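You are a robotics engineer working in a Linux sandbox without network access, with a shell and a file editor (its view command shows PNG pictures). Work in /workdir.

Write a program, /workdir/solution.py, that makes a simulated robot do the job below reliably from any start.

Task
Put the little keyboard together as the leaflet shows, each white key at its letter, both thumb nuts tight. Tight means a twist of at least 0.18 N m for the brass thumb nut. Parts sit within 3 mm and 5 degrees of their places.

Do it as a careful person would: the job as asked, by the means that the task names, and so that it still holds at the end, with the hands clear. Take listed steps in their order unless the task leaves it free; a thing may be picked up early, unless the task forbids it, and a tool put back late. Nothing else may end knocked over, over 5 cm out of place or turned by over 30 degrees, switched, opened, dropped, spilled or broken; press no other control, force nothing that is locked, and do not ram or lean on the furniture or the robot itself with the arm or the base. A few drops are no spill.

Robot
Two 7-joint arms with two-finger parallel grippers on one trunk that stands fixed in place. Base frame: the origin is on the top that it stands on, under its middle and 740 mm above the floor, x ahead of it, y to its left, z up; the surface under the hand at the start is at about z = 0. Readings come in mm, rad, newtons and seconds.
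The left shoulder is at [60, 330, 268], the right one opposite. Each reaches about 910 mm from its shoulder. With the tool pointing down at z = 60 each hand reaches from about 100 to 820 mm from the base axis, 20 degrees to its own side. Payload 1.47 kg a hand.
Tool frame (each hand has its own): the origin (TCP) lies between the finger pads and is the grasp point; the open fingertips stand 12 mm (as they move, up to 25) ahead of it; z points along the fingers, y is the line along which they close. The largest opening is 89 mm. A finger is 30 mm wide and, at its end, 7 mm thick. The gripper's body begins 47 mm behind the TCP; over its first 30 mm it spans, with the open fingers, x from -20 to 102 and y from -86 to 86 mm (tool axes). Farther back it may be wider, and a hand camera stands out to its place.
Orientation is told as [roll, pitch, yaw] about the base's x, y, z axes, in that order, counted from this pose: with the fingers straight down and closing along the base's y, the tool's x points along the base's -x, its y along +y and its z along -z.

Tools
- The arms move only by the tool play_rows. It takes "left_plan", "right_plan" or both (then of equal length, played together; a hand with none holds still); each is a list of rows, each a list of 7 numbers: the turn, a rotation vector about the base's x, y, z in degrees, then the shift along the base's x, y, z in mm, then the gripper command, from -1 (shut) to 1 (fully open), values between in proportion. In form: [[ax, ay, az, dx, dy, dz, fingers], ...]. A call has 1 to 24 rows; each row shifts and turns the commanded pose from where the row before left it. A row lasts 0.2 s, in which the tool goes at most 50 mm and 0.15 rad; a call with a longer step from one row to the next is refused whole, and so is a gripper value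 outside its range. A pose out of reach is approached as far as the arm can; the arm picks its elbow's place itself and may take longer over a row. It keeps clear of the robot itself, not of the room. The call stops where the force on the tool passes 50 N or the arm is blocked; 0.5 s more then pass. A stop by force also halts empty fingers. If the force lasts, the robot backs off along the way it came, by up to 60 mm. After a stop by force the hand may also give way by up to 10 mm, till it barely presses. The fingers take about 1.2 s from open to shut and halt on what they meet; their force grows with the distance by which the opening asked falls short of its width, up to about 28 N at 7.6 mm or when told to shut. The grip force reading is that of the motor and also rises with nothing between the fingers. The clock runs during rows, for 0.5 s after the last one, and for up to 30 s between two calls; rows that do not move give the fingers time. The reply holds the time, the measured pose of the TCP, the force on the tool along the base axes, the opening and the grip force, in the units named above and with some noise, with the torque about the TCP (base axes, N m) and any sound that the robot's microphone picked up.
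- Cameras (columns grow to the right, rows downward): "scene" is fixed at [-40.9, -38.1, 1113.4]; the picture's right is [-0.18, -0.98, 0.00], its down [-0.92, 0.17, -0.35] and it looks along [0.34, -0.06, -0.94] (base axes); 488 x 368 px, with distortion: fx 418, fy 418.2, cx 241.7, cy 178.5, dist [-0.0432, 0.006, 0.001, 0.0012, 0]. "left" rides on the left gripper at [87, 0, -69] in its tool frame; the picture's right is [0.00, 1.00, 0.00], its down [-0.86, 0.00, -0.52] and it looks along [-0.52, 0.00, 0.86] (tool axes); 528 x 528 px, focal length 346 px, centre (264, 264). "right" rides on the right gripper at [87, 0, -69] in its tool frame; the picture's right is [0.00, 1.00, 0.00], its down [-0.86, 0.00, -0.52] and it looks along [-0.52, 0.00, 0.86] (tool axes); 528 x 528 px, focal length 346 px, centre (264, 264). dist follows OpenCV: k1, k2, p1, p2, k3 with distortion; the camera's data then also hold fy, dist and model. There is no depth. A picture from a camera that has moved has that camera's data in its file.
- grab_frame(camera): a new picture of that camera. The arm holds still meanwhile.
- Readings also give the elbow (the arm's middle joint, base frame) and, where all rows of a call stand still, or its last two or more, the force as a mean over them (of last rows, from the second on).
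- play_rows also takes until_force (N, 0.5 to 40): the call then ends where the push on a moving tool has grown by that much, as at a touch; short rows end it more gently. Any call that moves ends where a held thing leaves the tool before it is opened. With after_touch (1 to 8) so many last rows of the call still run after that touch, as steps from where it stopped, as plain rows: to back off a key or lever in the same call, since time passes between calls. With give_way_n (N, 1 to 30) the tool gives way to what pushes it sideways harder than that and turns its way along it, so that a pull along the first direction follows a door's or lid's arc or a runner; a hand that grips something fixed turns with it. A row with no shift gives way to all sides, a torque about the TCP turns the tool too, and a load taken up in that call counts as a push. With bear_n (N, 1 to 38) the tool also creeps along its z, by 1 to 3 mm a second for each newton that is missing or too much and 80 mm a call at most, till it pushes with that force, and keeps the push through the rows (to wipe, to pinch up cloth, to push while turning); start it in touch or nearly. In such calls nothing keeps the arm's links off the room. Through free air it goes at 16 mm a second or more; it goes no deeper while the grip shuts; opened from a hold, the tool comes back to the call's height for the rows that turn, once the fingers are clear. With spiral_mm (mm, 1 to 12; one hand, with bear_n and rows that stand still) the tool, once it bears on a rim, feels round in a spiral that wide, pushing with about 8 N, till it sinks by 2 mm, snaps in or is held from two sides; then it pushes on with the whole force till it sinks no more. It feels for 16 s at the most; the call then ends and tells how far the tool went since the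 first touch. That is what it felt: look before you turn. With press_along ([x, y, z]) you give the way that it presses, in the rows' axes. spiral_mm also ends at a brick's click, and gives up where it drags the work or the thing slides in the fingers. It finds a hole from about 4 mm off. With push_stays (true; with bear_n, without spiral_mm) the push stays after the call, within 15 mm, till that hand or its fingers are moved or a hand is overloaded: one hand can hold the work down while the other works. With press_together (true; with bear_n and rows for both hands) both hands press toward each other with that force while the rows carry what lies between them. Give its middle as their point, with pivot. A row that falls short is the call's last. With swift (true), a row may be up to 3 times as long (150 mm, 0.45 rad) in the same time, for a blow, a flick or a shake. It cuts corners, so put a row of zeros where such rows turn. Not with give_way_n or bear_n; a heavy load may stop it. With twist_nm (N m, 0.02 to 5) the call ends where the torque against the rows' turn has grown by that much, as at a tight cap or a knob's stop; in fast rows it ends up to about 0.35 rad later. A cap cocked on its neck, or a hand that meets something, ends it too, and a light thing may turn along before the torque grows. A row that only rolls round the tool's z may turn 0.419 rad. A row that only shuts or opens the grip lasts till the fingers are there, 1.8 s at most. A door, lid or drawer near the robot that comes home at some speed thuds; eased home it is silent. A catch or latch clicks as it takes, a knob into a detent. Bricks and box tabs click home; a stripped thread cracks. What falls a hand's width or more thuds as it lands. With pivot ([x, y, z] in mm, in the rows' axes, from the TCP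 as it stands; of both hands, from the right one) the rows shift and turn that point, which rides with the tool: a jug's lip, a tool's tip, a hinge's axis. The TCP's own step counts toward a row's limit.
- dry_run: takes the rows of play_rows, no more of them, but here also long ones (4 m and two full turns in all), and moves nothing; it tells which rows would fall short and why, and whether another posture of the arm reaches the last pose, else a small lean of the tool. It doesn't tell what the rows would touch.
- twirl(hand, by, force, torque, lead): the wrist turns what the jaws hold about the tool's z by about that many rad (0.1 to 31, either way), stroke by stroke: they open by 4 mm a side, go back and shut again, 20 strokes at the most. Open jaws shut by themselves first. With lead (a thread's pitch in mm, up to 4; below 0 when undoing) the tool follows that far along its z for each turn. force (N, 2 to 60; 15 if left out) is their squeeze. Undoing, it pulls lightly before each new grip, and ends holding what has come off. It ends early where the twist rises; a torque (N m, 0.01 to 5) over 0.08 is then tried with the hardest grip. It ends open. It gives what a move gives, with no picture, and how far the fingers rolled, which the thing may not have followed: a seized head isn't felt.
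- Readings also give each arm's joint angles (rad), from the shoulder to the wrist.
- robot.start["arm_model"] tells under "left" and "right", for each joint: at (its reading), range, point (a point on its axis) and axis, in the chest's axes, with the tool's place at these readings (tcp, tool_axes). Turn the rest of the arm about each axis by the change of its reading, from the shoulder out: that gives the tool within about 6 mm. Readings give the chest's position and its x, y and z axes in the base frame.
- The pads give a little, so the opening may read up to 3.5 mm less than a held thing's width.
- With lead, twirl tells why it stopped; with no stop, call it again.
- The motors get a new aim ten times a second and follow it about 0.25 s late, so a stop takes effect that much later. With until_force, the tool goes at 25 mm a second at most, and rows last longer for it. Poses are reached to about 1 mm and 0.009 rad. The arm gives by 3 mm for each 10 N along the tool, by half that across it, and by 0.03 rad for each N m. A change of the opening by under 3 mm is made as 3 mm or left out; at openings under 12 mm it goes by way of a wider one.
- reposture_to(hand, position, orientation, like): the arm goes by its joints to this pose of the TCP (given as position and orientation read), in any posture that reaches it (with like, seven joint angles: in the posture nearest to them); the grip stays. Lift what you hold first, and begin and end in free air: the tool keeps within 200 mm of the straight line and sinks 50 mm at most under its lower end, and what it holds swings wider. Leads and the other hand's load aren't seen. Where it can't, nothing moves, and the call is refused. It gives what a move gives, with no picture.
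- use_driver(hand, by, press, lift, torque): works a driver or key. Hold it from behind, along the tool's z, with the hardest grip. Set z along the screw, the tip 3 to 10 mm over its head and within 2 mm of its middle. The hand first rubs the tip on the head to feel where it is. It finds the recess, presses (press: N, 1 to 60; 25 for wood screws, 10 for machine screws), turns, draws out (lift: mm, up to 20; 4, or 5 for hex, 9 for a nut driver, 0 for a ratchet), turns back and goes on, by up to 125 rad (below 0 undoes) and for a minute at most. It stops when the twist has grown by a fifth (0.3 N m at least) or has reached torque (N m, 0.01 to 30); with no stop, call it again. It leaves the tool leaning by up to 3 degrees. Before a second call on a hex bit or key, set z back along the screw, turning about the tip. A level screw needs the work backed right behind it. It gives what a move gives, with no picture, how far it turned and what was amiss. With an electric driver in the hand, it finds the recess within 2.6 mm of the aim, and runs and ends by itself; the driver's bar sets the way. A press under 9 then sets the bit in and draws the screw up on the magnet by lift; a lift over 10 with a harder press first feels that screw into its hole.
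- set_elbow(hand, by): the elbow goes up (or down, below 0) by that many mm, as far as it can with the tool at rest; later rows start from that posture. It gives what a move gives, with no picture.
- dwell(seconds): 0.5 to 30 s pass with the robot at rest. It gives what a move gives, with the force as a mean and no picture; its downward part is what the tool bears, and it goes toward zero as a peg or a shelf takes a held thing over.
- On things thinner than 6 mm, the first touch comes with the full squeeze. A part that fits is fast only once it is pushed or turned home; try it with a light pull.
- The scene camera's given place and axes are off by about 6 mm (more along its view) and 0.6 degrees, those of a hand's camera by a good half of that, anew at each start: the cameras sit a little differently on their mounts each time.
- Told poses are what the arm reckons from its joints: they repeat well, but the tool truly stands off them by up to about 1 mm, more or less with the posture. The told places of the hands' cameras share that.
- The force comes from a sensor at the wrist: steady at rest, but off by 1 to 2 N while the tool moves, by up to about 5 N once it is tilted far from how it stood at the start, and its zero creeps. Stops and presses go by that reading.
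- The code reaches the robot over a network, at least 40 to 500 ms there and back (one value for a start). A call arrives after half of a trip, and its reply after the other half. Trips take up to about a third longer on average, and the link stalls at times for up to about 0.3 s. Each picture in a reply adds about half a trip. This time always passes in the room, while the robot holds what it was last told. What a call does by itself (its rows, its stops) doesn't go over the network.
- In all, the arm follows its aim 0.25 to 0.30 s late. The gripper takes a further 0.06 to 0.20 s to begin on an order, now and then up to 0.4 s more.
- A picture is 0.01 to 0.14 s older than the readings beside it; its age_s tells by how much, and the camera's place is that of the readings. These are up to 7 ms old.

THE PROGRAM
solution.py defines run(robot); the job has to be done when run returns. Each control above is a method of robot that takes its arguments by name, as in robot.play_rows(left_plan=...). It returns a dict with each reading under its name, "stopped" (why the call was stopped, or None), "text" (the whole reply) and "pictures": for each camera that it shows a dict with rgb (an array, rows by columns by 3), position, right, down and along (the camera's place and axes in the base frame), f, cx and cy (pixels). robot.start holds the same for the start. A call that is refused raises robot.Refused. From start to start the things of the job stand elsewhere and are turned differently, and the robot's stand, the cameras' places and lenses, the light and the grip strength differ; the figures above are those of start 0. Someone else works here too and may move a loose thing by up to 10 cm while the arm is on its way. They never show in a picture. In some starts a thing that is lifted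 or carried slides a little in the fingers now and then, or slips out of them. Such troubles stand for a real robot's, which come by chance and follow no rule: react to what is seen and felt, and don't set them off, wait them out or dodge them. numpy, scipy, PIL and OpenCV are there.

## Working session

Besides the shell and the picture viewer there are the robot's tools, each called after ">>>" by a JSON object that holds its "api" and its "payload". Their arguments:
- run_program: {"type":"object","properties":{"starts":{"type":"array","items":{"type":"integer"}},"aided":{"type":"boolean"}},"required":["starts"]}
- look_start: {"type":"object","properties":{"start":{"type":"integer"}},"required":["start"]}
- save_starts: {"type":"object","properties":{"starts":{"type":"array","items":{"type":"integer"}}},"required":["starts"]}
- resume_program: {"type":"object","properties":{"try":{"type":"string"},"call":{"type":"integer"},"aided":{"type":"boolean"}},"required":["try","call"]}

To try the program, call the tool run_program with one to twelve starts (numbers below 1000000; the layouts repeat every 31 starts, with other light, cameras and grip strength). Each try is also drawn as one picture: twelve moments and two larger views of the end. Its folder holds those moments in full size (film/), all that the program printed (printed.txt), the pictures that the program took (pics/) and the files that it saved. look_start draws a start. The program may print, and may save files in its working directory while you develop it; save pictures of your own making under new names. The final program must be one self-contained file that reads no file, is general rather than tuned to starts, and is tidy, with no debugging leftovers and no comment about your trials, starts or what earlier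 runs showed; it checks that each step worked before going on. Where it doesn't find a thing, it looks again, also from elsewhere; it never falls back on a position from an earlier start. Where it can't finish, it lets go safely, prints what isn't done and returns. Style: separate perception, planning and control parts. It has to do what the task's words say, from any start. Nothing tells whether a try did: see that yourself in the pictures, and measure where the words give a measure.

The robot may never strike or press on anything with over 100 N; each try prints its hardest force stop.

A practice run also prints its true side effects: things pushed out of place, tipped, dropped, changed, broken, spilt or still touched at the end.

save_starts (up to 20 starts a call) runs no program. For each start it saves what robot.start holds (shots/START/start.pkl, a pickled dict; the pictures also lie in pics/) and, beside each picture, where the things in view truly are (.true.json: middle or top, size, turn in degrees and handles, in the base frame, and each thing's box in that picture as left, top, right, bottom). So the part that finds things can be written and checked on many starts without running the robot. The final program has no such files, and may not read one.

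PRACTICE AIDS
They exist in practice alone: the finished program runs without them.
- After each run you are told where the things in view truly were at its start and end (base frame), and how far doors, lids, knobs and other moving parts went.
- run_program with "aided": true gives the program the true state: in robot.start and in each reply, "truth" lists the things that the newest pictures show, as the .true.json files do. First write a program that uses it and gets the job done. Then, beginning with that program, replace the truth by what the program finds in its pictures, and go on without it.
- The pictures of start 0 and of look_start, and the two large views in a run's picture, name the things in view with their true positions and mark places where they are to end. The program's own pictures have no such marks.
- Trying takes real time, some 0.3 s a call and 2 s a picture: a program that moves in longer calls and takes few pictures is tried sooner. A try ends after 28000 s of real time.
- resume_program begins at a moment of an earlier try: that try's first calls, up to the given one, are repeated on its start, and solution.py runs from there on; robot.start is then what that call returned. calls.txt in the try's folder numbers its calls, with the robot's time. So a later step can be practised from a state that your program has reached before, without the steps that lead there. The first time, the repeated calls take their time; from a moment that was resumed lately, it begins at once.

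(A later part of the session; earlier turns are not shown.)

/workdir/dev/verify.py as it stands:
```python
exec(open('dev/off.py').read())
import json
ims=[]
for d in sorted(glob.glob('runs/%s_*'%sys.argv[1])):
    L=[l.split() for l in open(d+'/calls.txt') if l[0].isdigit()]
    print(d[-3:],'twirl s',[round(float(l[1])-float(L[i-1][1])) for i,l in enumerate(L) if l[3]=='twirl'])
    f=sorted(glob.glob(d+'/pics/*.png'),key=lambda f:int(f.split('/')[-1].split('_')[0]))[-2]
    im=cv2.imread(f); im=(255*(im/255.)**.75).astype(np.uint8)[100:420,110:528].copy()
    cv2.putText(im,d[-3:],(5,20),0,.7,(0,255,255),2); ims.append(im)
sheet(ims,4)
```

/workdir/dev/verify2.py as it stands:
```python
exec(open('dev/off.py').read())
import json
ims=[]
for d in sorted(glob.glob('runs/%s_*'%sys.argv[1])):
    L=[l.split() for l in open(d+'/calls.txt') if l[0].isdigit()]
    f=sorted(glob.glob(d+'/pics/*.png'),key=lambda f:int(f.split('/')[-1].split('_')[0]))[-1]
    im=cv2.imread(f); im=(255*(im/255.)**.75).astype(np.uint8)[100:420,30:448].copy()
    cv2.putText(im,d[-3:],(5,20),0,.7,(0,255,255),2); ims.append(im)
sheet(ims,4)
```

>>> {"api": "run_program", "payload": {"starts": [310,313,315,318,321,323,326,328,331,335,337,339]}}

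```text
start 310: the program ran to its end; ended at 1061 s after 517 calls; force stops 0; side effects: none; picture: runs/037_start310/film.png
truly, at the start (base frame, mm): keyboard chassis middle [445.0, -150.0, 40.0], turned -90.0 degrees; low c white key middle [501.0, 189.0, 20.0], turned -88.0 degrees; d white key middle [321.0, 133.0, 20.0], turned -92.0 degrees; e white key middle [501.0, 77.0, 20.0], turned -89.0 degrees; f white key middle [321.0, 245.0, 20.0], turned -91.0 degrees; g white key middle [321.0, 77.0, 20.0], turned -88.0 degrees; a white key middle [501.0, 133.0, 20.0], turned -92.0 degrees; b white key middle [321.0, 189.0, 20.0], turned -89.0 degrees; high c white key middle [512.0, 307.0, 19.0], turned -6.0 degrees; black key middle [493.0, -365.0, 26.0], turned -88.0 degrees; black key middle [493.0, -410.0, 26.0], turned -91.0 degrees; black key middle [560.0, -455.0, 26.0], turned -101.0 degrees; black key middle [493.0, -500.0, 26.0], turned -92.0 degrees; black key middle [544.0, -582.0, 26.0], turned -124.0 degrees; pitch wheel middle [198.0, -455.0, 25.0], turned 117.0 degrees; hinge cover middle [195.0, 48.0, 9.0], turned -97.0 degrees
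truly, at the end (base frame, mm): keyboard chassis middle [445.0, -150.0, 40.0], turned -90.0 degrees; low c white key middle [448.0, -101.0, 38.0], turned -90.0 degrees; d white key middle [447.0, -125.0, 38.0], turned -90.0 degrees; e white key middle [447.0, -149.0, 38.0], turned -90.0 degrees; f white key middle [448.0, -172.0, 38.0], turned -90.0 degrees; g white key middle [448.0, -195.0, 38.0], turned -90.0 degrees; a white key middle [447.0, -220.0, 38.0], turned -90.0 degrees; b white key middle [447.0, -243.0, 38.0], turned -90.0 degrees; high c white key middle [447.0, -266.0, 38.0], turned -90.0 degrees; black key middle [471.0, -208.0, 44.0], turned -90.0 degrees; black key middle [470.0, -180.0, 44.0], turned -90.0 degrees; black key middle [470.0, -111.0, 44.0], turned -90.0 degrees; black key middle [470.0, -139.0, 44.0], turned -90.0 degrees; black key middle [470.0, -234.0, 44.0], turned -90.0 degrees; pitch wheel middle [404.0, -19.0, 53.0], turned 90.0 degrees; modulation wheel middle [405.0, -55.0, 53.0], turned 90.0 degrees
The keyboard is put together.

start 313: the program ran to its end; ended at 1151 s after 543 calls; force stops 0; side effects: none; picture: runs/037_start313/film.png
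truly, at the start (base frame, mm): keyboard chassis middle [445.0, -150.0, 40.0], turned -90.0 degrees; low c white key middle [501.0, 189.0, 20.0], turned -88.0 degrees; d white key middle [321.0, 133.0, 20.0], turned -92.0 degrees; e white key middle [501.0, 77.0, 20.0], turned -89.0 degrees; f white key middle [316.0, 261.0, 20.0], turned -91.0 degrees; g white key middle [321.0, 77.0, 20.0], turned -88.0 degrees; a white key middle [501.0, 133.0, 20.0], turned -92.0 degrees; b white key middle [321.0, 189.0, 20.0], turned -89.0 degrees; high c white key middle [501.0, 245.0, 20.0], turned -91.0 degrees; black key middle [493.0, -365.0, 26.0], turned -88.0 degrees; black key middle [493.0, -410.0, 26.0], turned -91.0 degrees; black key middle [493.0, -455.0, 26.0], turned -89.0 degrees; black key middle [493.0, -500.0, 26.0], turned -92.0 degrees; black key middle [499.0, -605.0, 26.0], turned 176.0 degrees; pitch wheel middle [304.0, -382.0, 36.0], turned 92.0 degrees; modulation wheel middle [401.0, -536.0, 36.0], turned 72.0 degrees
truly, at the end (base frame, mm): keyboard chassis middle [445.0, -150.0, 40.0], turned -90.0 degrees; low c white key middle [447.0, -102.0, 38.0], turned -90.0 degrees; d white key middle [447.0, -125.0, 38.0], turned -90.0 degrees; e white key middle [448.0, -149.0, 38.0], turned -90.0 degrees; f white key middle [447.0, -172.0, 38.0], turned -90.0 degrees; g white key middle [448.0, -196.0, 38.0], turned -90.0 degrees; a white key middle [447.0, -220.0, 38.0], turned -90.0 degrees; b white key middle [447.0, -243.0, 38.0], turned -90.0 degrees; high c white key middle [448.0, -267.0, 38.0], turned -90.0 degrees; black key middle [472.0, -234.0, 44.0], turned -90.0 degrees; black key middle [471.0, -207.0, 44.0], turned -90.0 degrees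; black key middle [470.0, -180.0, 44.0], turned -90.0 degrees; black key middle [471.0, -139.0, 44.0], turned -90.0 degrees; black key middle [472.0, -111.0, 44.0], turned -90.0 degrees; pitch wheel middle [405.0, -19.0, 53.0], turned 91.0 degrees; modulation wheel middle [405.0, -55.0, 53.0], turned 90.0 degrees
The keyboard is put together.

start 315: the program ran to its end; ended at 1282 s after 600 calls; force stops 0; side effects: none; picture: runs/037_start315/film.png
truly, at the start (base frame, mm): keyboard chassis middle [445.0, -250.0, 40.0], turned -90.0 degrees; low c white key middle [501.0, 89.0, 20.0], turned -88.0 degrees; d white key middle [321.0, 33.0, 20.0], turned -92.0 degrees; e white key middle [500.0, -23.0, 20.0], turned -89.0 degrees; f white key middle [321.0, 145.0, 20.0], turned -91.0 degrees; g white key middle [320.0, -23.0, 20.0], turned -88.0 degrees; a white key middle [520.0, 33.0, 20.0], turned -91.0 degrees; b white key middle [321.0, 89.0, 20.0], turned -89.0 degrees; high c white key middle [451.0, 195.0, 20.0], turned 86.0 degrees; black key middle [493.0, -465.0, 26.0], turned -88.0 degrees; black key middle [493.0, -510.0, 26.0], turned -91.0 degrees; black key middle [612.0, -559.0, 12.0], turned 0.0 degrees; black key middle [493.0, -600.0, 26.0], turned -92.0 degrees; black key middle [533.0, -687.0, 26.0], turned -122.0 degrees; pitch wheel middle [197.0, -426.0, 25.0], turned 149.0 degrees; modulation wheel middle [371.0, -511.0, 36.0], turned -79.0 degrees
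truly, at the end (base frame, mm): keyboard chassis middle [445.0, -250.0, 40.0], turned -90.0 degrees; low c white key middle [447.0, -202.0, 38.0], turned -90.0 degrees; d white key middle [447.0, -226.0, 38.0], turned -90.0 degrees; e white key middle [447.0, -249.0, 38.0], turned -90.0 degrees; f white key middle [447.0, -272.0, 38.0], turned -90.0 degrees; g white key middle [447.0, -296.0, 38.0], turned -91.0 degrees; a white key middle [446.0, -320.0, 38.0], turned -90.0 degrees; b white key middle [447.0, -343.0, 38.0], turned -90.0 degrees; high c white key middle [446.0, -366.0, 38.0], turned -90.0 degrees; black key middle [471.0, -240.0, 44.0], turned -91.0 degrees; black key middle [471.0, -280.0, 44.0], turned -90.0 degrees; black key middle [470.0, -335.0, 44.0], turned -90.0 degrees; black key middle [471.0, -307.0, 44.0], turned -91.0 degrees; black key middle [471.0, -211.0, 44.0], turned -90.0 degrees; pitch wheel middle [406.0, -119.0, 53.0], turned -90.0 degrees; modulation wheel middle [405.0, -155.0, 53.0], turned -90.0 degrees
The keyboard is put together.

start 318: the program ran to its end; ended at 1183 s after 504 calls; force stops 0; side effects: none; picture: runs/037_start318/film.png
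truly, at the start (base frame, mm): keyboard chassis middle [445.0, 50.0, 40.0], turned -90.0 degrees; low c white key middle [501.0, 389.0, 20.0], turned -88.0 degrees; d white key middle [321.0, 333.0, 20.0], turned -92.0 degrees; e white key middle [501.0, 277.0, 20.0], turned -89.0 degrees; f white key middle [254.0, 488.0, 21.0], turned -133.0 degrees; g white key middle [321.0, 277.0, 20.0], turned -88.0 degrees; a white key middle [501.0, 333.0, 20.0], turned -92.0 degrees; b white key middle [321.0, 389.0, 20.0], turned -89.0 degrees; high c white key middle [441.0, 492.0, 20.0], turned 16.0 degrees; black key middle [523.0, -170.0, 26.0], turned -85.0 degrees; black key middle [493.0, -210.0, 26.0], turned -91.0 degrees; black key middle [472.0, -265.0, 26.0], turned -87.0 degrees; black key middle [493.0, -300.0, 26.0], turned -92.0 degrees; black key middle [539.0, -376.0, 26.0], turned 21.0 degrees; pitch wheel middle [300.0, -312.0, 36.0], turned -168.0 degrees; modulation wheel middle [206.0, -106.0, 25.0], turned -177.0 degrees
truly, at the end (base frame, mm): keyboard chassis middle [445.0, 50.0, 40.0], turned -90.0 degrees; low c white key middle [447.0, 98.0, 38.0], turned -90.0 degrees; d white key middle [447.0, 74.0, 38.0], turned -90.0 degrees; e white key middle [447.0, 51.0, 38.0], turned -90.0 degrees; f white key middle [447.0, 28.0, 38.0], turned -90.0 degrees; g white key middle [448.0, 4.0, 38.0], turned -90.0 degrees; a white key middle [447.0, -19.0, 38.0], turned -90.0 degrees; b white key middle [447.0, -44.0, 38.0], turned -90.0 degrees; high c white key middle [447.0, -67.0, 38.0], turned -90.0 degrees; black key middle [471.0, 61.0, 44.0], turned -90.0 degrees; black key middle [471.0, 89.0, 44.0], turned -90.0 degrees; black key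 middle [471.0, -8.0, 44.0], turned -90.0 degrees; black key middle [470.0, -34.0, 44.0], turned -91.0 degrees; black key middle [471.0, 19.0, 44.0], turned -90.0 degrees; pitch wheel middle [405.0, 181.0, 53.0], turned -90.0 degrees; modulation wheel middle [405.0, 145.0, 53.0], turned 90.0 degrees
The keyboard is put together.

start 321: the program ran to its end; ended at 1213 s after 555 calls; force stops 0; side effects: none; picture: runs/037_start321/film.png
truly, at the start (base frame, mm): keyboard chassis middle [445.0, 200.0, 40.0], turned -90.0 degrees; low c white key middle [501.0, 539.0, 20.0], turned -88.0 degrees; d white key middle [342.0, 470.0, 20.0], turned 95.0 degrees; e white key middle [501.0, 427.0, 20.0], turned -89.0 degrees; f white key middle [321.0, 595.0, 20.0], turned -91.0 degrees; g white key middle [321.0, 427.0, 20.0], turned -88.0 degrees; a white key middle [517.0, 487.0, 20.0], turned 90.0 degrees; b white key middle [321.0, 539.0, 20.0], turned -89.0 degrees; high c white key middle [480.0, 647.0, 20.0], turned -101.0 degrees; black key middle [493.0, -15.0, 26.0], turned -88.0 degrees; black key middle [493.0, -60.0, 26.0], turned -91.0 degrees; black key middle [493.0, -105.0, 26.0], turned -89.0 degrees; black key middle [553.0, -140.0, 26.0], turned 86.0 degrees; black key middle [497.0, -210.0, 26.0], turned 107.0 degrees; pitch wheel middle [360.0, -232.0, 36.0], turned -157.0 degrees; modulation wheel middle [392.0, -144.0, 36.0], turned -102.0 degrees
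truly, at the end (base frame, mm): keyboard chassis middle [445.0, 200.0, 40.0], turned -90.0 degrees; low c white key middle [448.0, 248.0, 38.0], turned -90.0 degrees; d white key middle [447.0, 224.0, 38.0], turned -90.0 degrees; e white key middle [448.0, 201.0, 38.0], turned -90.0 degrees; f white key middle [447.0, 178.0, 38.0], turned -90.0 degrees; g white key middle [448.0, 154.0, 38.0], turned -91.0 degrees; a white key middle [447.0, 131.0, 38.0], turned -90.0 degrees; b white key middle [448.0, 107.0, 38.0], turned -90.0 degrees; high c white key middle [447.0, 84.0, 38.0], turned -90.0 degrees; black key middle [472.0, 210.0, 44.0], turned -90.0 degrees; black key middle [472.0, 169.0, 44.0], turned -91.0 degrees; black key middle [472.0, 238.0, 44.0], turned -91.0 degrees; black key middle [472.0, 115.0, 44.0], turned -90.0 degrees; black key middle [471.0, 143.0, 44.0], turned -90.0 degrees; pitch wheel middle [406.0, 331.0, 53.0], turned -90.0 degrees; modulation wheel middle [406.0, 294.0, 53.0], turned -90.0 degrees
modulation wheel: it is no longer where it was
The keyboard is put together.

start 323: the program ran to its end; ended at 1324 s after 618 calls; force stops 0; side effects: none; picture: runs/037_start323/film.png
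truly, at the start (base frame, mm): keyboard chassis middle [445.0, 150.0, 40.0], turned -90.0 degrees; low c white key middle [501.0, 489.0, 20.0], turned -88.0 degrees; d white key middle [321.0, 433.0, 20.0], turned -92.0 degrees; e white key middle [501.0, 377.0, 20.0], turned -89.0 degrees; f white key middle [304.0, 590.0, 20.0], turned 160.0 degrees; g white key middle [321.0, 377.0, 20.0], turned -88.0 degrees; a white key middle [501.0, 433.0, 20.0], turned -92.0 degrees; b white key middle [321.0, 489.0, 20.0], turned -89.0 degrees; high c white key middle [501.0, 545.0, 20.0], turned -91.0 degrees; black key middle [518.0, -37.0, 26.0], turned -90.0 degrees; black key middle [536.0, -116.0, 26.0], turned -105.0 degrees; black key middle [493.0, -155.0, 26.0], turned -89.0 degrees; black key middle [520.0, -235.0, 26.0], turned 9.0 degrees; black key middle [441.0, -257.0, 26.0], turned 56.0 degrees; pitch wheel middle [320.0, -202.0, 36.0], turned 97.0 degrees; modulation wheel middle [309.0, -275.0, 36.0], turned 166.0 degrees
truly, at the end (base frame, mm): keyboard chassis middle [444.0, 149.0, 40.0], turned -91.0 degrees; low c white key middle [447.0, 197.0, 38.0], turned -91.0 degrees; d white key middle [446.0, 174.0, 38.0], turned -91.0 degrees; e white key middle [446.0, 151.0, 38.0], turned -91.0 degrees; f white key middle [446.0, 128.0, 38.0], turned -91.0 degrees; g white key middle [446.0, 104.0, 38.0], turned -91.0 degrees; a white key middle [446.0, 80.0, 38.0], turned -91.0 degrees; b white key middle [446.0, 57.0, 38.0], turned -91.0 degrees; high c white key middle [445.0, 33.0, 38.0], turned -91.0 degrees; black key middle [470.0, 66.0, 44.0], turned -91.0 degrees; black key middle [470.0, 92.0, 44.0], turned -91.0 degrees; black key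 middle [470.0, 119.0, 44.0], turned -91.0 degrees; black key middle [471.0, 188.0, 44.0], turned -90.0 degrees; black key middle [470.0, 160.0, 44.0], turned -90.0 degrees; pitch wheel middle [405.0, 281.0, 53.0], turned 90.0 degrees; modulation wheel middle [405.0, 246.0, 53.0], turned 90.0 degrees
black key 4: it does not go into its seat
black key 5: the fingers did not get it
The keyboard is put together.

start 326: the program ran to its end; ended at 1170 s after 597 calls; force stops 0; side effects: none; picture: runs/037_start326/film.png
truly, at the start (base frame, mm): keyboard chassis middle [445.0, 100.0, 40.0], turned -90.0 degrees; low c white key middle [501.0, 439.0, 20.0], turned -88.0 degrees; d white key middle [321.0, 383.0, 20.0], turned -92.0 degrees; e white key middle [501.0, 327.0, 20.0], turned -89.0 degrees; f white key middle [375.0, 540.0, 20.0], turned 20.0 degrees; g white key middle [321.0, 327.0, 20.0], turned -88.0 degrees; a white key middle [501.0, 383.0, 20.0], turned -92.0 degrees; b white key middle [321.0, 439.0, 20.0], turned -89.0 degrees; high c white key middle [507.0, 536.0, 20.0], turned 45.0 degrees; black key middle [504.0, -109.0, 26.0], turned 80.0 degrees; black key middle [493.0, -160.0, 26.0], turned -91.0 degrees; black key middle [493.0, -205.0, 26.0], turned -89.0 degrees; black key middle [571.0, -256.0, 26.0], turned 105.0 degrees; black key middle [560.0, -349.0, 26.0], turned -158.0 degrees; pitch wheel middle [190.0, -60.0, 25.0], turned 107.0 degrees; hinge cover middle [197.0, 125.0, 17.0], turned 46.0 degrees
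truly, at the end (base frame, mm): keyboard chassis middle [445.0, 100.0, 40.0], turned -90.0 degrees; low c white key middle [447.0, 148.0, 38.0], turned -90.0 degrees; d white key middle [448.0, 125.0, 38.0], turned -91.0 degrees; e white key middle [448.0, 102.0, 38.0], turned -90.0 degrees; f white key middle [447.0, 78.0, 38.0], turned -90.0 degrees; g white key middle [446.0, 55.0, 38.0], turned -90.0 degrees; a white key middle [446.0, 31.0, 38.0], turned -90.0 degrees; b white key middle [447.0, 7.0, 38.0], turned -90.0 degrees; high c white key middle [447.0, -16.0, 38.0], turned -90.0 degrees; black key middle [471.0, 42.0, 44.0], turned -90.0 degrees; black key middle [470.0, 16.0, 44.0], turned -90.0 degrees; black key middle [470.0, 69.0, 44.0], turned -90.0 degrees; black key middle [471.0, 111.0, 44.0], turned -90.0 degrees; black key middle [471.0, 139.0, 44.0], turned -90.0 degrees; pitch wheel middle [406.0, 232.0, 53.0], turned 90.0 degrees; modulation wheel middle [406.0, 196.0, 53.0], turned 90.0 degrees
black key 4: it does not go into its seat
The keyboard is put together.

start 328: the program ran to its end; ended at 1263 s after 568 calls; force stops 0; side effects: none; picture: runs/037_start328/film.png
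truly, at the start (base frame, mm): keyboard chassis middle [443.0, 134.0, 40.0], turned 86.0 degrees; low c white key middle [501.0, 489.0, 20.0], turned -88.0 degrees; d white key middle [321.0, 433.0, 20.0], turned -92.0 degrees; e white key middle [501.0, 377.0, 20.0], turned -89.0 degrees; f white key middle [256.0, 592.0, 21.0], turned 29.0 degrees; g white key middle [321.0, 377.0, 20.0], turned -88.0 degrees; a white key middle [501.0, 433.0, 20.0], turned -92.0 degrees; b white key middle [321.0, 489.0, 20.0], turned -89.0 degrees; high c white key middle [500.0, 599.0, 20.0], turned 119.0 degrees; black key middle [493.0, -65.0, 26.0], turned -88.0 degrees; black key middle [470.0, -105.0, 26.0], turned -79.0 degrees; black key middle [493.0, -155.0, 26.0], turned -89.0 degrees; black key middle [574.0, -193.0, 26.0], turned -81.0 degrees; black key middle [451.0, -247.0, 26.0], turned -1.0 degrees; pitch wheel middle [373.0, -210.0, 36.0], turned -110.0 degrees; hinge cover middle [191.0, 108.0, 16.0], turned -41.0 degrees
truly, at the end (base frame, mm): keyboard chassis middle [443.0, 134.0, 40.0], turned 86.0 degrees; low c white key middle [437.0, 86.0, 38.0], turned 86.0 degrees; d white key middle [438.0, 109.0, 38.0], turned 86.0 degrees; e white key middle [440.0, 132.0, 38.0], turned 86.0 degrees; f white key middle [441.0, 156.0, 38.0], turned 86.0 degrees; g white key middle [444.0, 179.0, 38.0], turned 86.0 degrees; a white key middle [445.0, 203.0, 38.0], turned 86.0 degrees; b white key middle [446.0, 227.0, 38.0], turned 86.0 degrees; high c white key middle [448.0, 250.0, 38.0], turned 86.0 degrees; black key middle [422.0, 220.0, 44.0], turned 85.0 degrees; black key middle [420.0, 193.0, 44.0], turned 86.0 degrees; black key middle [418.0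, 166.0, 44.0], turned 86.0 degrees; black key middle [416.0, 125.0, 44.0], turned 86.0 degrees; black key middle [413.0, 96.0, 44.0], turned 85.0 degrees; pitch wheel middle [473.0, 0.0, 53.0], turned -94.0 degrees; modulation wheel middle [476.0, 37.0, 53.0], turned 86.0 degrees
The keyboard is put together.

start 331: the program ran to its end; ended at 1157 s after 584 calls; force stops 0; side effects: none; picture: runs/037_start331/film.png
truly, at the start (base frame, mm): keyboard chassis middle [445.0, 150.0, 40.0], turned -90.0 degrees; low c white key middle [501.0, 489.0, 20.0], turned -88.0 degrees; d white key middle [321.0, 433.0, 20.0], turned -92.0 degrees; e white key middle [501.0, 377.0, 20.0], turned -89.0 degrees; f white key middle [321.0, 545.0, 20.0], turned -91.0 degrees; g white key middle [321.0, 377.0, 20.0], turned -88.0 degrees; a white key middle [501.0, 433.0, 20.0], turned -92.0 degrees; b white key middle [321.0, 489.0, 20.0], turned -89.0 degrees; high c white key middle [433.0, 617.0, 14.0], turned -90.0 degrees; black key middle [493.0, -65.0, 26.0], turned -88.0 degrees; black key middle [494.0, -144.0, 26.0], turned 79.0 degrees; black key middle [586.0, -154.0, 26.0], turned -21.0 degrees; black key middle [482.0, -183.0, 26.0], turned 89.0 degrees; black key middle [471.0, -312.0, 24.0], turned -168.0 degrees; pitch wheel middle [363.0, -249.0, 36.0], turned -2.0 degrees; modulation wheel middle [315.0, -142.0, 36.0], turned -35.0 degrees
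truly, at the end (base frame, mm): keyboard chassis middle [445.0, 150.0, 40.0], turned -90.0 degrees; low c white key middle [448.0, 198.0, 38.0], turned -90.0 degrees; d white key middle [448.0, 175.0, 38.0], turned -90.0 degrees; e white key middle [448.0, 151.0, 38.0], turned -90.0 degrees; f white key middle [448.0, 128.0, 38.0], turned -90.0 degrees; g white key middle [448.0, 104.0, 38.0], turned -90.0 degrees; a white key middle [448.0, 80.0, 38.0], turned -90.0 degrees; b white key middle [448.0, 57.0, 38.0], turned -90.0 degrees; high c white key middle [448.0, 34.0, 38.0], turned -90.0 degrees; black key middle [471.0, 92.0, 44.0], turned -90.0 degrees; black key middle [471.0, 119.0, 44.0], turned -90.0 degrees; black key middle [471.0, 189.0, 44.0], turned -90.0 degrees; black key middle [472.0, 160.0, 44.0], turned -90.0 degrees; black key middle [472.0, 65.0, 44.0], turned -90.0 degrees; pitch wheel middle [406.0, 281.0, 53.0], turned -90.0 degrees; modulation wheel middle [405.0, 245.0, 53.0], turned -90.0 degrees
white key D: it is no longer where it was
hinge cover: it left the fingers
The keyboard is put together.

start 335: the program ran to its end; ended at 1314 s after 517 calls; force stops 0; side effects: none; picture: runs/037_start335/film.png
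truly, at the start (base frame, mm): keyboard chassis middle [480.0, -157.0, 40.0], turned 85.0 degrees; low c white key middle [501.0, 189.0, 20.0], turned -88.0 degrees; d white key middle [321.0, 133.0, 20.0], turned -92.0 degrees; e white key middle [501.0, 77.0, 20.0], turned -89.0 degrees; f white key middle [332.0, 289.0, 20.0], turned 117.0 degrees; g white key middle [321.0, 77.0, 20.0], turned -88.0 degrees; a white key middle [501.0, 133.0, 20.0], turned -92.0 degrees; b white key middle [321.0, 189.0, 20.0], turned -89.0 degrees; high c white key middle [492.0, 294.0, 20.0], turned -151.0 degrees; black key middle [493.0, -365.0, 26.0], turned -88.0 degrees; black key middle [493.0, -410.0, 26.0], turned -91.0 degrees; black key middle [493.0, -455.0, 26.0], turned -89.0 degrees; black key middle [493.0, -500.0, 26.0], turned -92.0 degrees; black key middle [546.0, -532.0, 26.0], turned -87.0 degrees; pitch wheel middle [362.0, -595.0, 36.0], turned -94.0 degrees; modulation wheel middle [280.0, -550.0, 36.0], turned -173.0 degrees
truly, at the end (base frame, mm): keyboard chassis middle [480.0, -157.0, 40.0], turned 85.0 degrees; low c white key middle [474.0, -206.0, 38.0], turned 85.0 degrees; d white key middle [476.0, -182.0, 38.0], turned 85.0 degrees; e white key middle [477.0, -159.0, 38.0], turned 85.0 degrees; f white key middle [479.0, -135.0, 38.0], turned 85.0 degrees; g white key middle [480.0, -112.0, 38.0], turned 85.0 degrees; a white key middle [483.0, -88.0, 38.0], turned 85.0 degrees; b white key middle [486.0, -65.0, 38.0], turned 85.0 degrees; high c white key middle [487.0, -41.0, 38.0], turned 85.0 degrees; black key middle [458.0, -98.0, 44.0], turned 85.0 degrees; black key middle [460.0, -72.0, 44.0], turned 85.0 degrees; black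 key middle [457.0, -125.0, 44.0], turned 85.0 degrees; black key middle [453.0, -166.0, 44.0], turned 85.0 degrees; black key middle [451.0, -194.0, 44.0], turned 86.0 degrees; pitch wheel middle [509.0, -291.0, 53.0], turned -95.0 degrees; modulation wheel middle [512.0, -255.0, 53.0], turned -95.0 degrees
The keyboard is put together.

start 337: the program ran to its end; ended at 1125 s after 508 calls; force stops 0; side effects: none; picture: runs/037_start337/film.png
truly, at the start (base frame, mm): keyboard chassis middle [445.0, -50.0, 40.0], turned -90.0 degrees; low c white key middle [501.0, 289.0, 20.0], turned -88.0 degrees; d white key middle [321.0, 233.0, 20.0], turned -92.0 degrees; e white key middle [501.0, 177.0, 20.0], turned -89.0 degrees; f white key middle [321.0, 345.0, 20.0], turned -91.0 degrees; g white key middle [321.0, 177.0, 20.0], turned -88.0 degrees; a white key middle [501.0, 233.0, 20.0], turned -92.0 degrees; b white key middle [321.0, 289.0, 20.0], turned -89.0 degrees; high c white key middle [465.0, 403.0, 20.0], turned -20.0 degrees; black key middle [493.0, -265.0, 26.0], turned -88.0 degrees; black key middle [493.0, -310.0, 26.0], turned -91.0 degrees; black key middle [493.0, -355.0, 26.0], turned -89.0 degrees; black key middle [493.0, -400.0, 26.0], turned -92.0 degrees; black key middle [584.0, -438.0, 26.0], turned -23.0 degrees; pitch wheel middle [420.0, -453.0, 36.0], turned -36.0 degrees; modulation wheel middle [247.0, -435.0, 36.0], turned -115.0 degrees
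truly, at the end (base frame, mm): keyboard chassis middle [445.0, -50.0, 40.0], turned -90.0 degrees; low c white key middle [447.0, -1.0, 38.0], turned -90.0 degrees; d white key middle [447.0, -25.0, 38.0], turned -91.0 degrees; e white key middle [448.0, -49.0, 38.0], turned -90.0 degrees; f white key middle [448.0, -72.0, 38.0], turned -90.0 degrees; g white key middle [448.0, -95.0, 38.0], turned -90.0 degrees; a white key middle [447.0, -119.0, 38.0], turned -90.0 degrees; b white key middle [448.0, -143.0, 38.0], turned -90.0 degrees; high c white key middle [447.0, -166.0, 38.0], turned -90.0 degrees; black key middle [471.0, -11.0, 44.0], turned -90.0 degrees; black key middle [471.0, -134.0, 44.0], turned -90.0 degrees; black key middle [471.0, -39.0, 44.0], turned -90.0 degrees; black key middle [471.0, -109.0, 44.0], turned -90.0 degrees; black key middle [472.0, -80.0, 44.0], turned -90.0 degrees; pitch wheel middle [406.0, 82.0, 53.0], turned -90.0 degrees; modulation wheel middle [405.0, 46.0, 53.0], turned -90.0 degrees
The keyboard is put together.

start 339: the program ran to its end; ended at 1173 s after 543 calls; force stops 0; side effects: none; picture: runs/037_start339/film.png
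truly, at the start (base frame, mm): keyboard chassis middle [445.0, 200.0, 40.0], turned -90.0 degrees; low c white key middle [501.0, 539.0, 20.0], turned -88.0 degrees; d white key middle [321.0, 483.0, 20.0], turned -92.0 degrees; e white key middle [501.0, 427.0, 20.0], turned -89.0 degrees; f white key middle [282.0, 593.0, 20.0], turned -79.0 degrees; g white key middle [321.0, 427.0, 20.0], turned -88.0 degrees; a white key middle [501.0, 483.0, 20.0], turned -92.0 degrees; b white key middle [321.0, 539.0, 20.0], turned -89.0 degrees; high c white key middle [496.0, 634.0, 20.0], turned 39.0 degrees; black key middle [478.0, 6.0, 26.0], turned 81.0 degrees; black key middle [493.0, -60.0, 26.0], turned -91.0 degrees; black key middle [558.0, -120.0, 26.0], turned -55.0 degrees; black key middle [444.0, -173.0, 26.0], turned -130.0 degrees; black key middle [560.0, -205.0, 26.0], turned -69.0 degrees; pitch wheel middle [322.0, -212.0, 36.0], turned 36.0 degrees; modulation wheel middle [303.0, 41.0, 36.0], turned 108.0 degrees
truly, at the end (base frame, mm): keyboard chassis middle [445.0, 200.0, 40.0], turned -90.0 degrees; low c white key middle [448.0, 248.0, 38.0], turned -90.0 degrees; d white key middle [447.0, 225.0, 38.0], turned -90.0 degrees; e white key middle [447.0, 201.0, 38.0], turned -90.0 degrees; f white key middle [448.0, 178.0, 38.0], turned -90.0 degrees; g white key middle [448.0, 154.0, 38.0], turned -90.0 degrees; a white key middle [448.0, 130.0, 38.0], turned -90.0 degrees; b white key middle [447.0, 107.0, 38.0], turned -90.0 degrees; high c white key middle [448.0, 83.0, 38.0], turned -90.0 degrees; black key middle [472.0, 169.0, 44.0], turned -90.0 degrees; black key middle [472.0, 238.0, 44.0], turned -91.0 degrees; black key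 middle [471.0, 116.0, 44.0], turned -90.0 degrees; black key middle [472.0, 210.0, 44.0], turned -90.0 degrees; black key middle [471.0, 143.0, 44.0], turned -90.0 degrees; pitch wheel middle [406.0, 332.0, 53.0], turned 90.0 degrees; modulation wheel middle [405.0, 295.0, 53.0], turned 90.0 degrees
The keyboard is put together.
```

```bash
cd /workdir; python3 dev/verify.py 037 && cp v/a.png v/end037_a.png && python3 dev/verify2.py 037 && cp v/a.png v/end037_b.png; ls runs/037_start323 runs/037_start323/film; head -5 runs/037_start323/calls.txt
```

```text
310 twirl s [64, 63, 34, 12, 63, 62, 35, 14]
313 twirl s [64, 62, 34, 12, 64, 61, 34, 12]
315 twirl s [65, 63, 35, 35, 65, 62, 35, 12]
318 twirl s [64, 62, 35, 12, 64, 62, 46, 23]
321 twirl s [64, 62, 35, 12, 64, 62, 25, 12]
323 twirl s [66, 62, 25, 12, 64, 62, 33, 14]
326 twirl s [64, 61, 34, 12, 64, 61, 25, 12]
328 twirl s [66, 62, 34, 12, 64, 62, 34, 12]
331 twirl s [65, 62, 26, 13, 65, 63, 25, 12]
335 twirl s [66, 62, 34, 13, 67, 64, 26, 13]
337 twirl s [64, 62, 34, 35, 64, 62, 35, 54]
339 twirl s [64, 62, 34, 29, 64, 62, 25, 12]
runs/037_start323:
calls.txt
film
film.png
pics
printed.txt
solution.py

runs/037_start323/film:
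00_0s.png
01_41s.png
02_113s.png
03_164s.png
04_236s.png
05_330s.png
06_409s.png
07_563s.png
08_773s.png
09_985s.png
10_1191s.png
11_1324s.png
1 4.1 s reposture_to
2 7.7 s reposture_to
3 10.1 s reposture_to
4 10.4 s grab_frame
5 12.2 s reposture_to
```

View /workdir/v/end037_a.png

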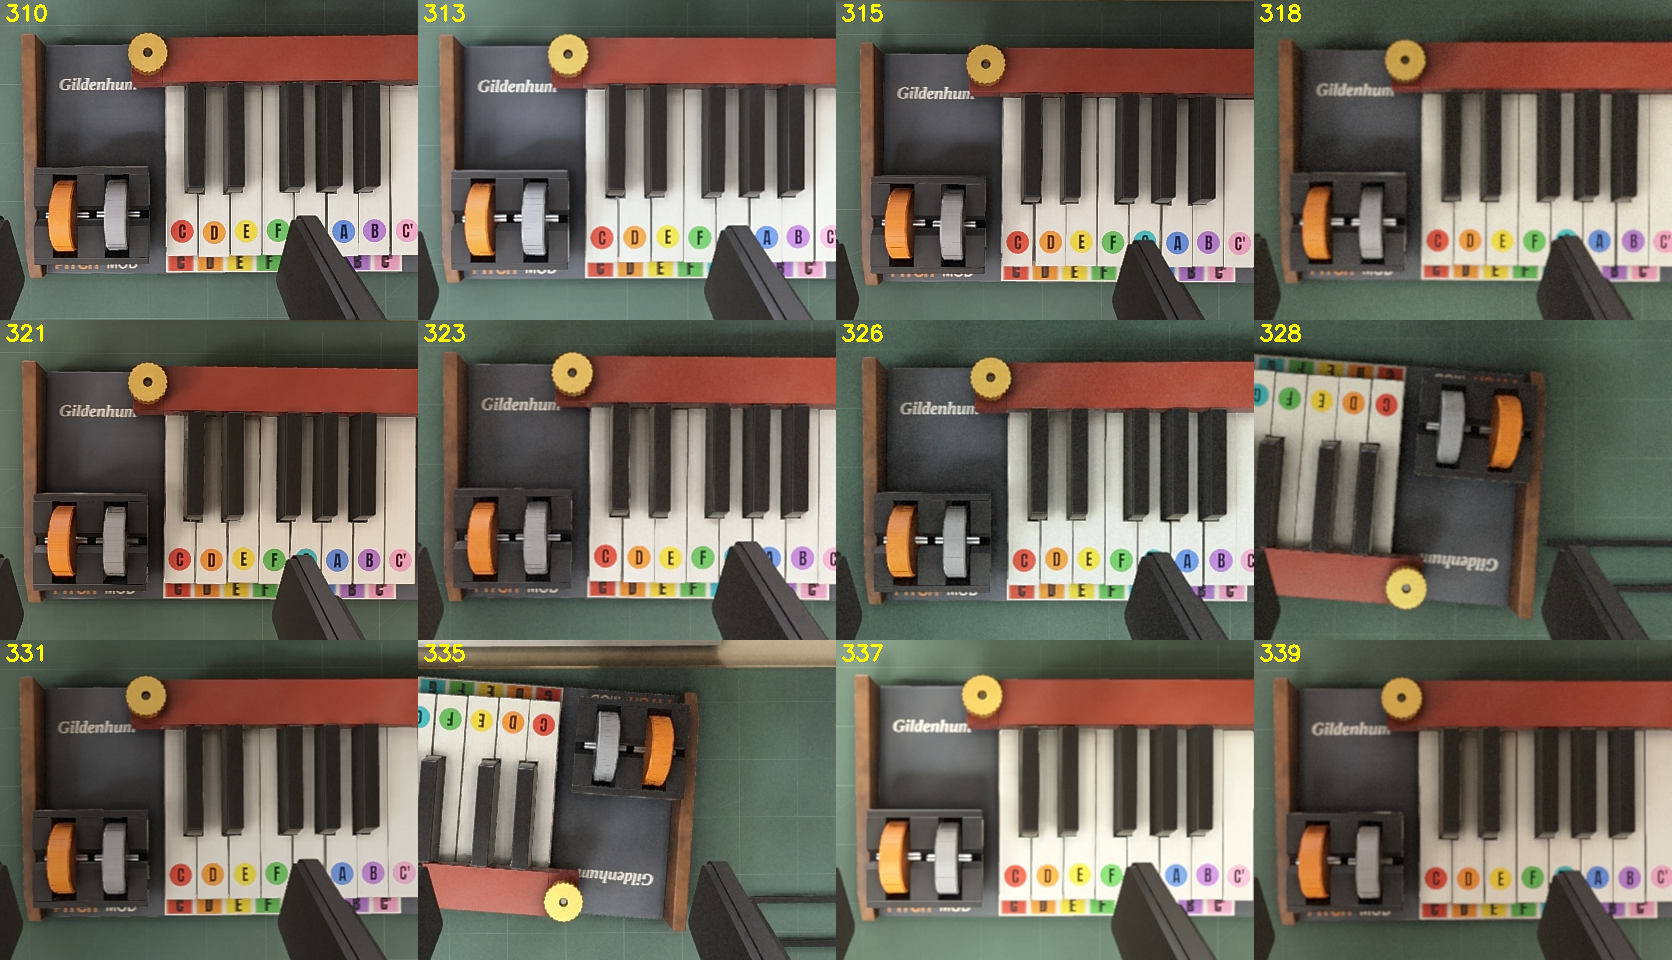

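View /workdir/v/end037_b.png

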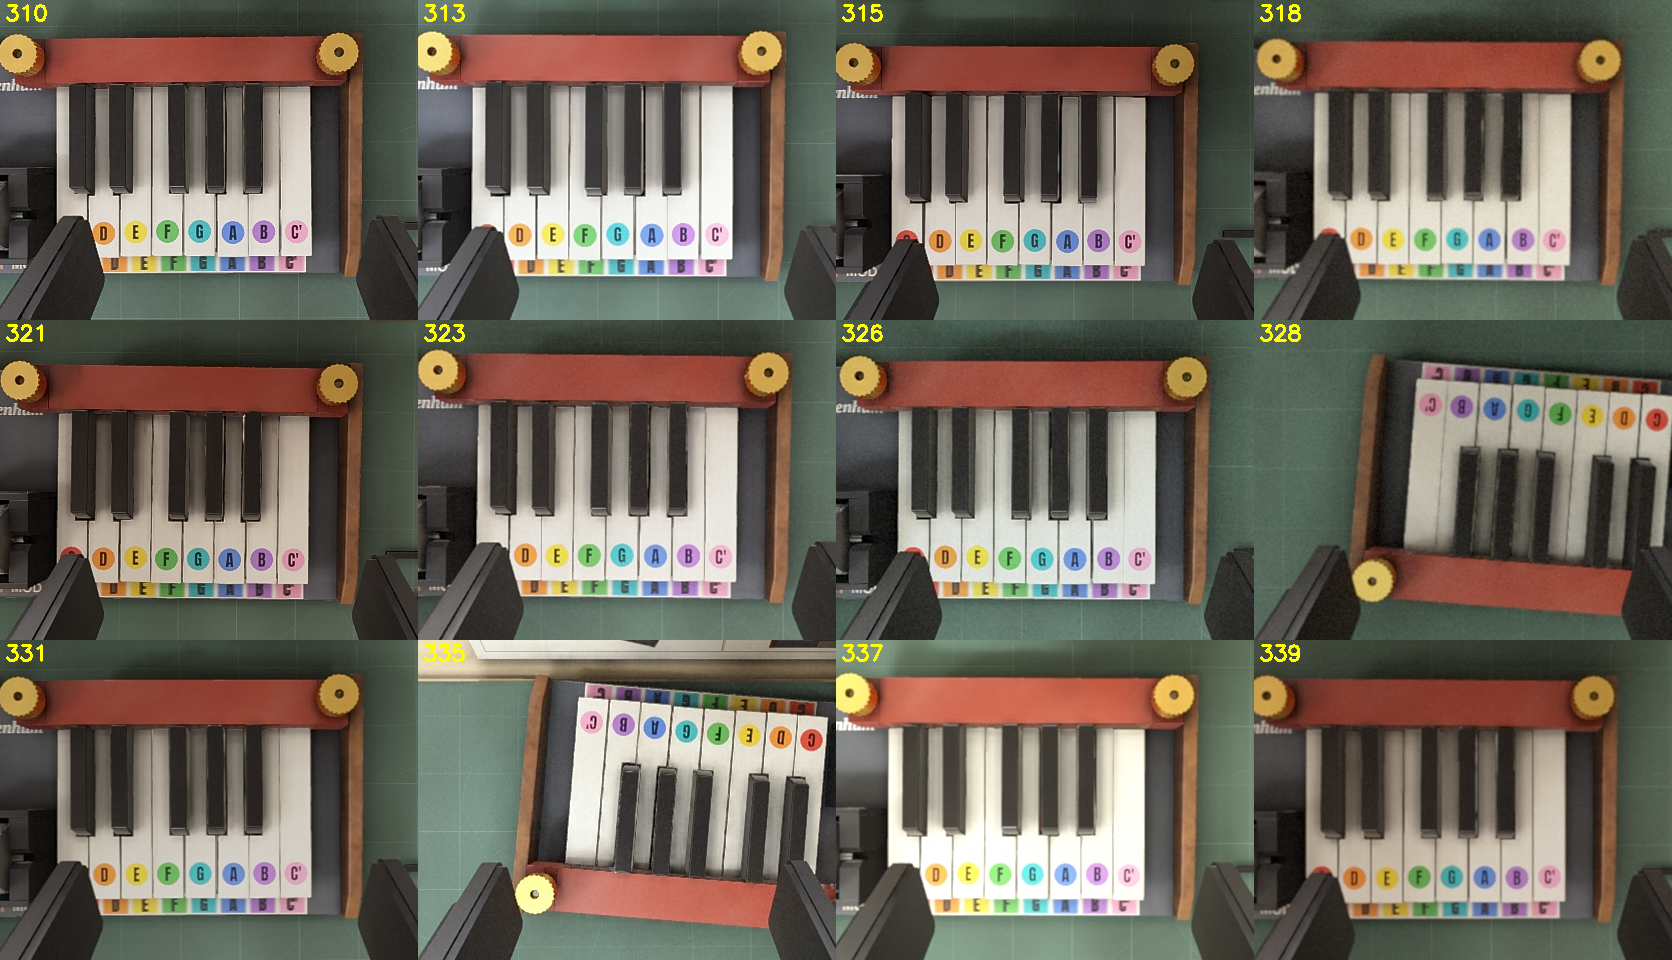

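```bash
cd /workdir && grep -c "does not go into" runs/0{22,28,29,36,37}_*/printed.txt | grep -v ':0'; for r in 022 028 029 036 037; do echo -n "$r calls: "; for d in runs/${r}_*; do echo -n "$(grep -c . $d/calls.txt) "; done; echo; done; cat dev/srv.py; cat dev/off.py; sed -n 200,330p runs/037_start326/calls.txt | awk '{printf "%s:%s:%s ", $1,$2,substr($4,1,4)}'
```

```text
runs/037_start323/printed.txt:1
runs/037_start326/printed.txt:1
022 calls: 597 496 623 532 564 541 538 553 534 493 524 532 
028 calls: 530 528 612 595 560 583 553 520 525 606 613 513 
029 calls: 566 546 20 671 559 550 546 593 638 540 566 585 
036 calls: 523 516 566 564 579 817 531 593 625 613 549 540 
037 calls: 517 543 600 504 555 618 597 568 584 517 508 543 
# survey views of any run, from its pics folder
exec(open('/workdir/dev/off.py').read())
import json
def first_views(d,n):
    cams={h:Camera() for h in('left','right')}; V=[]
    F=sorted([f for f in glob.glob(d+'/pics/*t.png') if not f.split('/')[-1].startswith('000')],key=lambda f:int(f.split('/')[-1].split('_')[0]))[:n]
    for f in F:
        j=json.load(open(f[:-4]+'.json')); j['rgb']=cv2.imread(f)[...,::-1]; h=f.split('_')[-1][:-4]
        told=pose(j['position'],np.c_[j['right'],j['down'],j['along']])
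        s,c=np.sin(CAMERA_SLANT),np.cos(CAMERA_SLANT)
        tool=told@np.linalg.inv(pose(CAMERA_PLACE,np.c_[(0,1,0),(-c,0,-s),(-s,0,c)]))
        v=View(j,cams[h],tool,88.8); v.hand=h; V.append(v)
    return V,cams
def truth_chassis(d):
    L=int(d.split('start')[-1])%31
    for f in glob.glob('/workdir/shots/%d/**/*scene*true.json'%L,recursive=True):
        T=json.load(open(f)); T=T if isinstance(T,list) else T.get('things',T)
        return [t for t in T if t['name']=='keyboard chassis'][0]
RUNS=[d for d in sorted(glob.glob('/workdir/runs/0*')) if d.split('/')[-1][:3] in('013','014','015','016','019','020','021','022','028','029')]
def survey_views(d,n=20):
    V,c=first_views(d,n); k=next(i for i,v in enumerate(V) if v.eye[2]<380); hi=V[:k]; ch=find_chassis(hi[:4]); E={}
    for cam in c.values(): guess_cast(cam,cam.own(hi[:4]),ch); find_fingers(cam,cam.own(hi))
    ch=find_chassis(hi)
    for h in('right','left'):
        m0=c[h].mount[:3,3].copy(); ch,e=calibrate(c[h],c[h].own(V[:k+8]),ch); learn_colours(c[h],c[h].own(V[:k+8]),ch); E[h]=(e,m0,c[h].mount[:3,3],ch[:3,3],getattr(c[h],"sag",np.eye(4))[2,3])
    for v in V: v.refresh()
    return V,k,c,ch,E
import os; os.environ['OPENBLAS_NUM_THREADS']='1'
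import pickle,glob,sys,time
for _f in sorted(glob.glob(os.environ.get('SRC','/workdir/src')+'/*.py')): exec(compile(open(_f).read(),_f,'exec'))
note=lambda *a:None
np.set_printoptions(suppress=True,linewidth=200)
def load(f):
    o,truth,start=pickle.load(open(f,'rb')); cams={h:Camera() for h in('left','right')}; V=[]
    cf=f.replace('data.pkl','cal.pkl'); ch=None
    if os.path.exists(cf):
        ch,m=pickle.load(open(cf,'rb'))
        for h in m: cams[h].mount=m[h]
    for d in o:
        v=View(d['pic'],cams[d['hand']],d['tool'],d['opening']); v.tag=d['tag']; v.hand=d['hand']; v.truth=d['truth']; V.append(v)
    return V,cams,ch,truth,start
def overlay(v,items,sc=1.5,gam=.7,mask=True,around=None):
    im=cv2.resize((255*(v.image/255.)**gam).astype(np.uint8),None,fx=sc,fy=sc,interpolation=cv2.INTER_CUBIC)
    if mask: cv2.drawContours(im,cv2.findContours(cv2.resize(1-v.clear,None,fx=sc,fy=sc),0,1)[0],-1,(255,0,255),1)
    for sh,T in items:
        for p in Outline(v,sh,T).pixels: cv2.circle(im,tuple(np.round(((p+.5)*sc-.5)*4).astype(int).tolist()),3,(0,255,255),-1,cv2.LINE_AA,2)
    if around is not None:
        c=(v.project(around[0])+.5)*sc-.5; im=cv2.getRectSubPix(im,(around[1],around[1]),tuple(map(float,c)))
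    return np.ascontiguousarray(im[...,::-1])
def sheet(ims,cols,f='v/a.png'):
    ims=list(ims)
    while len(ims)%cols: ims.append(ims[0]*0)
    cv2.imwrite(f,np.vstack([np.hstack(ims[i:i+cols]) for i in range(0,len(ims),cols)]))
class Run:
    """Views of a logged run; V[n] is picture number n (as in 'pN' of notes.txt)."""
    def __init__(s,d):
        d=glob.glob('/workdir/runs/*'+str(d))[-1]; s.dir=d
        s.start,s.log,s.notes=pickle.load(open(d+'/log.pkl','rb')); s.cams={h:Camera() for h in('left','right')}; s.pics=[None]; last=s.start; s.cache={}
        for n in s.notes:
            if n[0]=='calibrate': s.cams[n[1]].mount=nudged(np.eye(4),n[4]); s.chassis=n[3]; s.ncal=n[5]
        k=int(d.split('start')[-1]); C=pickle.load(open('/workdir/dev/cal2.pkl','rb'))
        if '/011_' in d:
            s.chassis=C[k][0]
            for h in s.cams: s.cams[h].mount=C[k][1][h]
        for c,a,r in s.log:
            if isinstance(r,str): continue
            if 'left_position' in r: last=r
            for h,p in r['pictures'].items(): s.pics.append((h,p,last))
        if hasattr(s,'ncal'):
            for h in s.cams: learn_colours(s.cams[h],[s[n] for n in range(1,s.ncal+1) if s.pics[n][0]==h],s.chassis)
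    def __getitem__(s,n):
        if n not in s.cache:
            h,p,l=s.pics[n]; T=pose(l[h+'_position'],Rotation.from_euler('xyz',l[h+'_orientation']).as_matrix()@np.diag([-1,1,-1.]))
            v=s.cache[n]=View({**p,'rgb':cv2.imdecode(p['rgb'],-1)},s.cams[h],T,l[h+'_opening']); v.hand=h; v.n=n
        return s.cache[n]
    def at(s,n,kind): return [x for x in s.notes if x[5]==n and x[0]==kind]
    def show(s,n,sc=1.,gam=.7,chassis=False,**k):
        P={p.name:p for p in KIT}
        it=[(P[x[1]].shape,x[3]) for x in s.notes if x[5]==n and x[0] in('inhand','still','search','sits') and x[3] is not None]
        if chassis: it.append((CHASSIS,(s.at(n,'chassis') or [[0,0,0,s.chassis]])[0][3]))
        return overlay(s[n],it,sc,gam,**k)
KIT=kit(); PART={p.name:p for p in KIT}
def _bench(R,n):
    """Bench and planner as they stood after picture n."""
    b=Bench(); b.chassis=R.chassis; b.board=find_board([R[m] for m in range(1,R.ncal+1) if R[m].eye[2]>380],R.chassis); P={p.name:p for p in b.parts}
    for x in R.notes:
        if x[5]>n: break
        if x[0] in('search','still'): P[x[1]].pose=P[x[1]].last_seen=x[3] if x[2]>.5 else None
        if x[0]=='sits' and x[2]>.5: P[x[1]].seated=P[x[1]].seat; P[x[1]].pose=None
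    for p in b.parts:
        if p.seated is not None: q=p
    if any(p.seated is not None for p in b.parts): b.set_seated(q,q.seat)
    b.by=P
    return b,Planner(b,[Kinematics(R.start,h) for h in('left','right')])
Run.bench=_bench
200:319.1:grab 201:321.0:play 202:321.1:grab 203:322.1:play 204:325.6:play 205:325.8:grab 206:327.1:play 207:328.1:play 208:329.3:play 209:331.3:play 210:331.4:grab 211:334.5:repo 212:334.6:grab 213:336.6:repo 214:336.7:grab 215:343.4:repo 216:345.2:play 217:346.2:play 218:346.3:grab 219:349.3:play 220:350.9:play 221:352.2:play 222:353.4:play 223:355.8:repo 224:355.9:grab 225:357.1:play 226:357.3:grab 227:358.3:play 228:360.4:play 229:360.6:grab 230:360.9:grab 231:361.9:play 232:362.0:grab 233:363.1:play 234:365.3:play 235:365.4:grab 236:366.8:play 237:367.8:play 238:369.1:play 239:371.1:play 240:371.2:grab 241:374.5:repo 242:376.5:repo 243:376.6:grab 244:377.9:repo 245:378.1:grab 246:381.4:repo 247:383.4:play 248:384.4:play 249:384.6:grab 250:387.1:play 251:388.8:play 252:390.0:play 253:391.2:play 254:393.1:repo 255:393.2:grab 256:394.4:play 257:394.5:grab 258:395.6:play 259:399.0:play 260:399.1:grab 261:400.6:play 262:401.7:play 263:402.7:play 264:404.7:play 265:404.9:grab 266:407.4:repo 267:407.5:grab 268:408.6:repo 269:408.7:grab 270:411.2:repo 271:413.1:play 272:414.1:play 273:414.2:grab 274:416.8:play 275:418.5:play 276:419.7:play 277:420.9:play 278:421.1:grab 279:425.4:repo 280:426.6:play 281:429.8:play 282:431.2:play 283:432.3:play 284:433.3:play 285:437.2:repo 286:439.4:play 287:439.5:grab 288:440.7:repo 289:440.8:grab 290:443.6:repo 291:445.4:play 292:446.4:play 293:446.5:grab 294:449.3:play 295:450.9:play 296:452.1:play 297:453.4:play 298:455.7:repo 299:455.9:grab 300:457.1:play 301:457.2:grab 302:458.3:play 303:461.7:play 304:461.8:grab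 305:463.1:play 306:464.1:play 307:465.3:play 308:467.4:play 309:467.5:grab 310:470.1:repo 311:470.2:grab 312:472.1:repo 313:472.3:grab 314:475.4:repo 315:477.4:play 316:478.4:play 317:478.5:grab 318:480.9:play 319:483.3:play 320:484.5:play 321:485.7:play 322:487.9:repo 323:488.0:grab 324:490.1:play 325:490.2:grab 326:491.3:play 327:495.1:play 328:495.2:grab 329:496.5:play 330:497.5:play 
```

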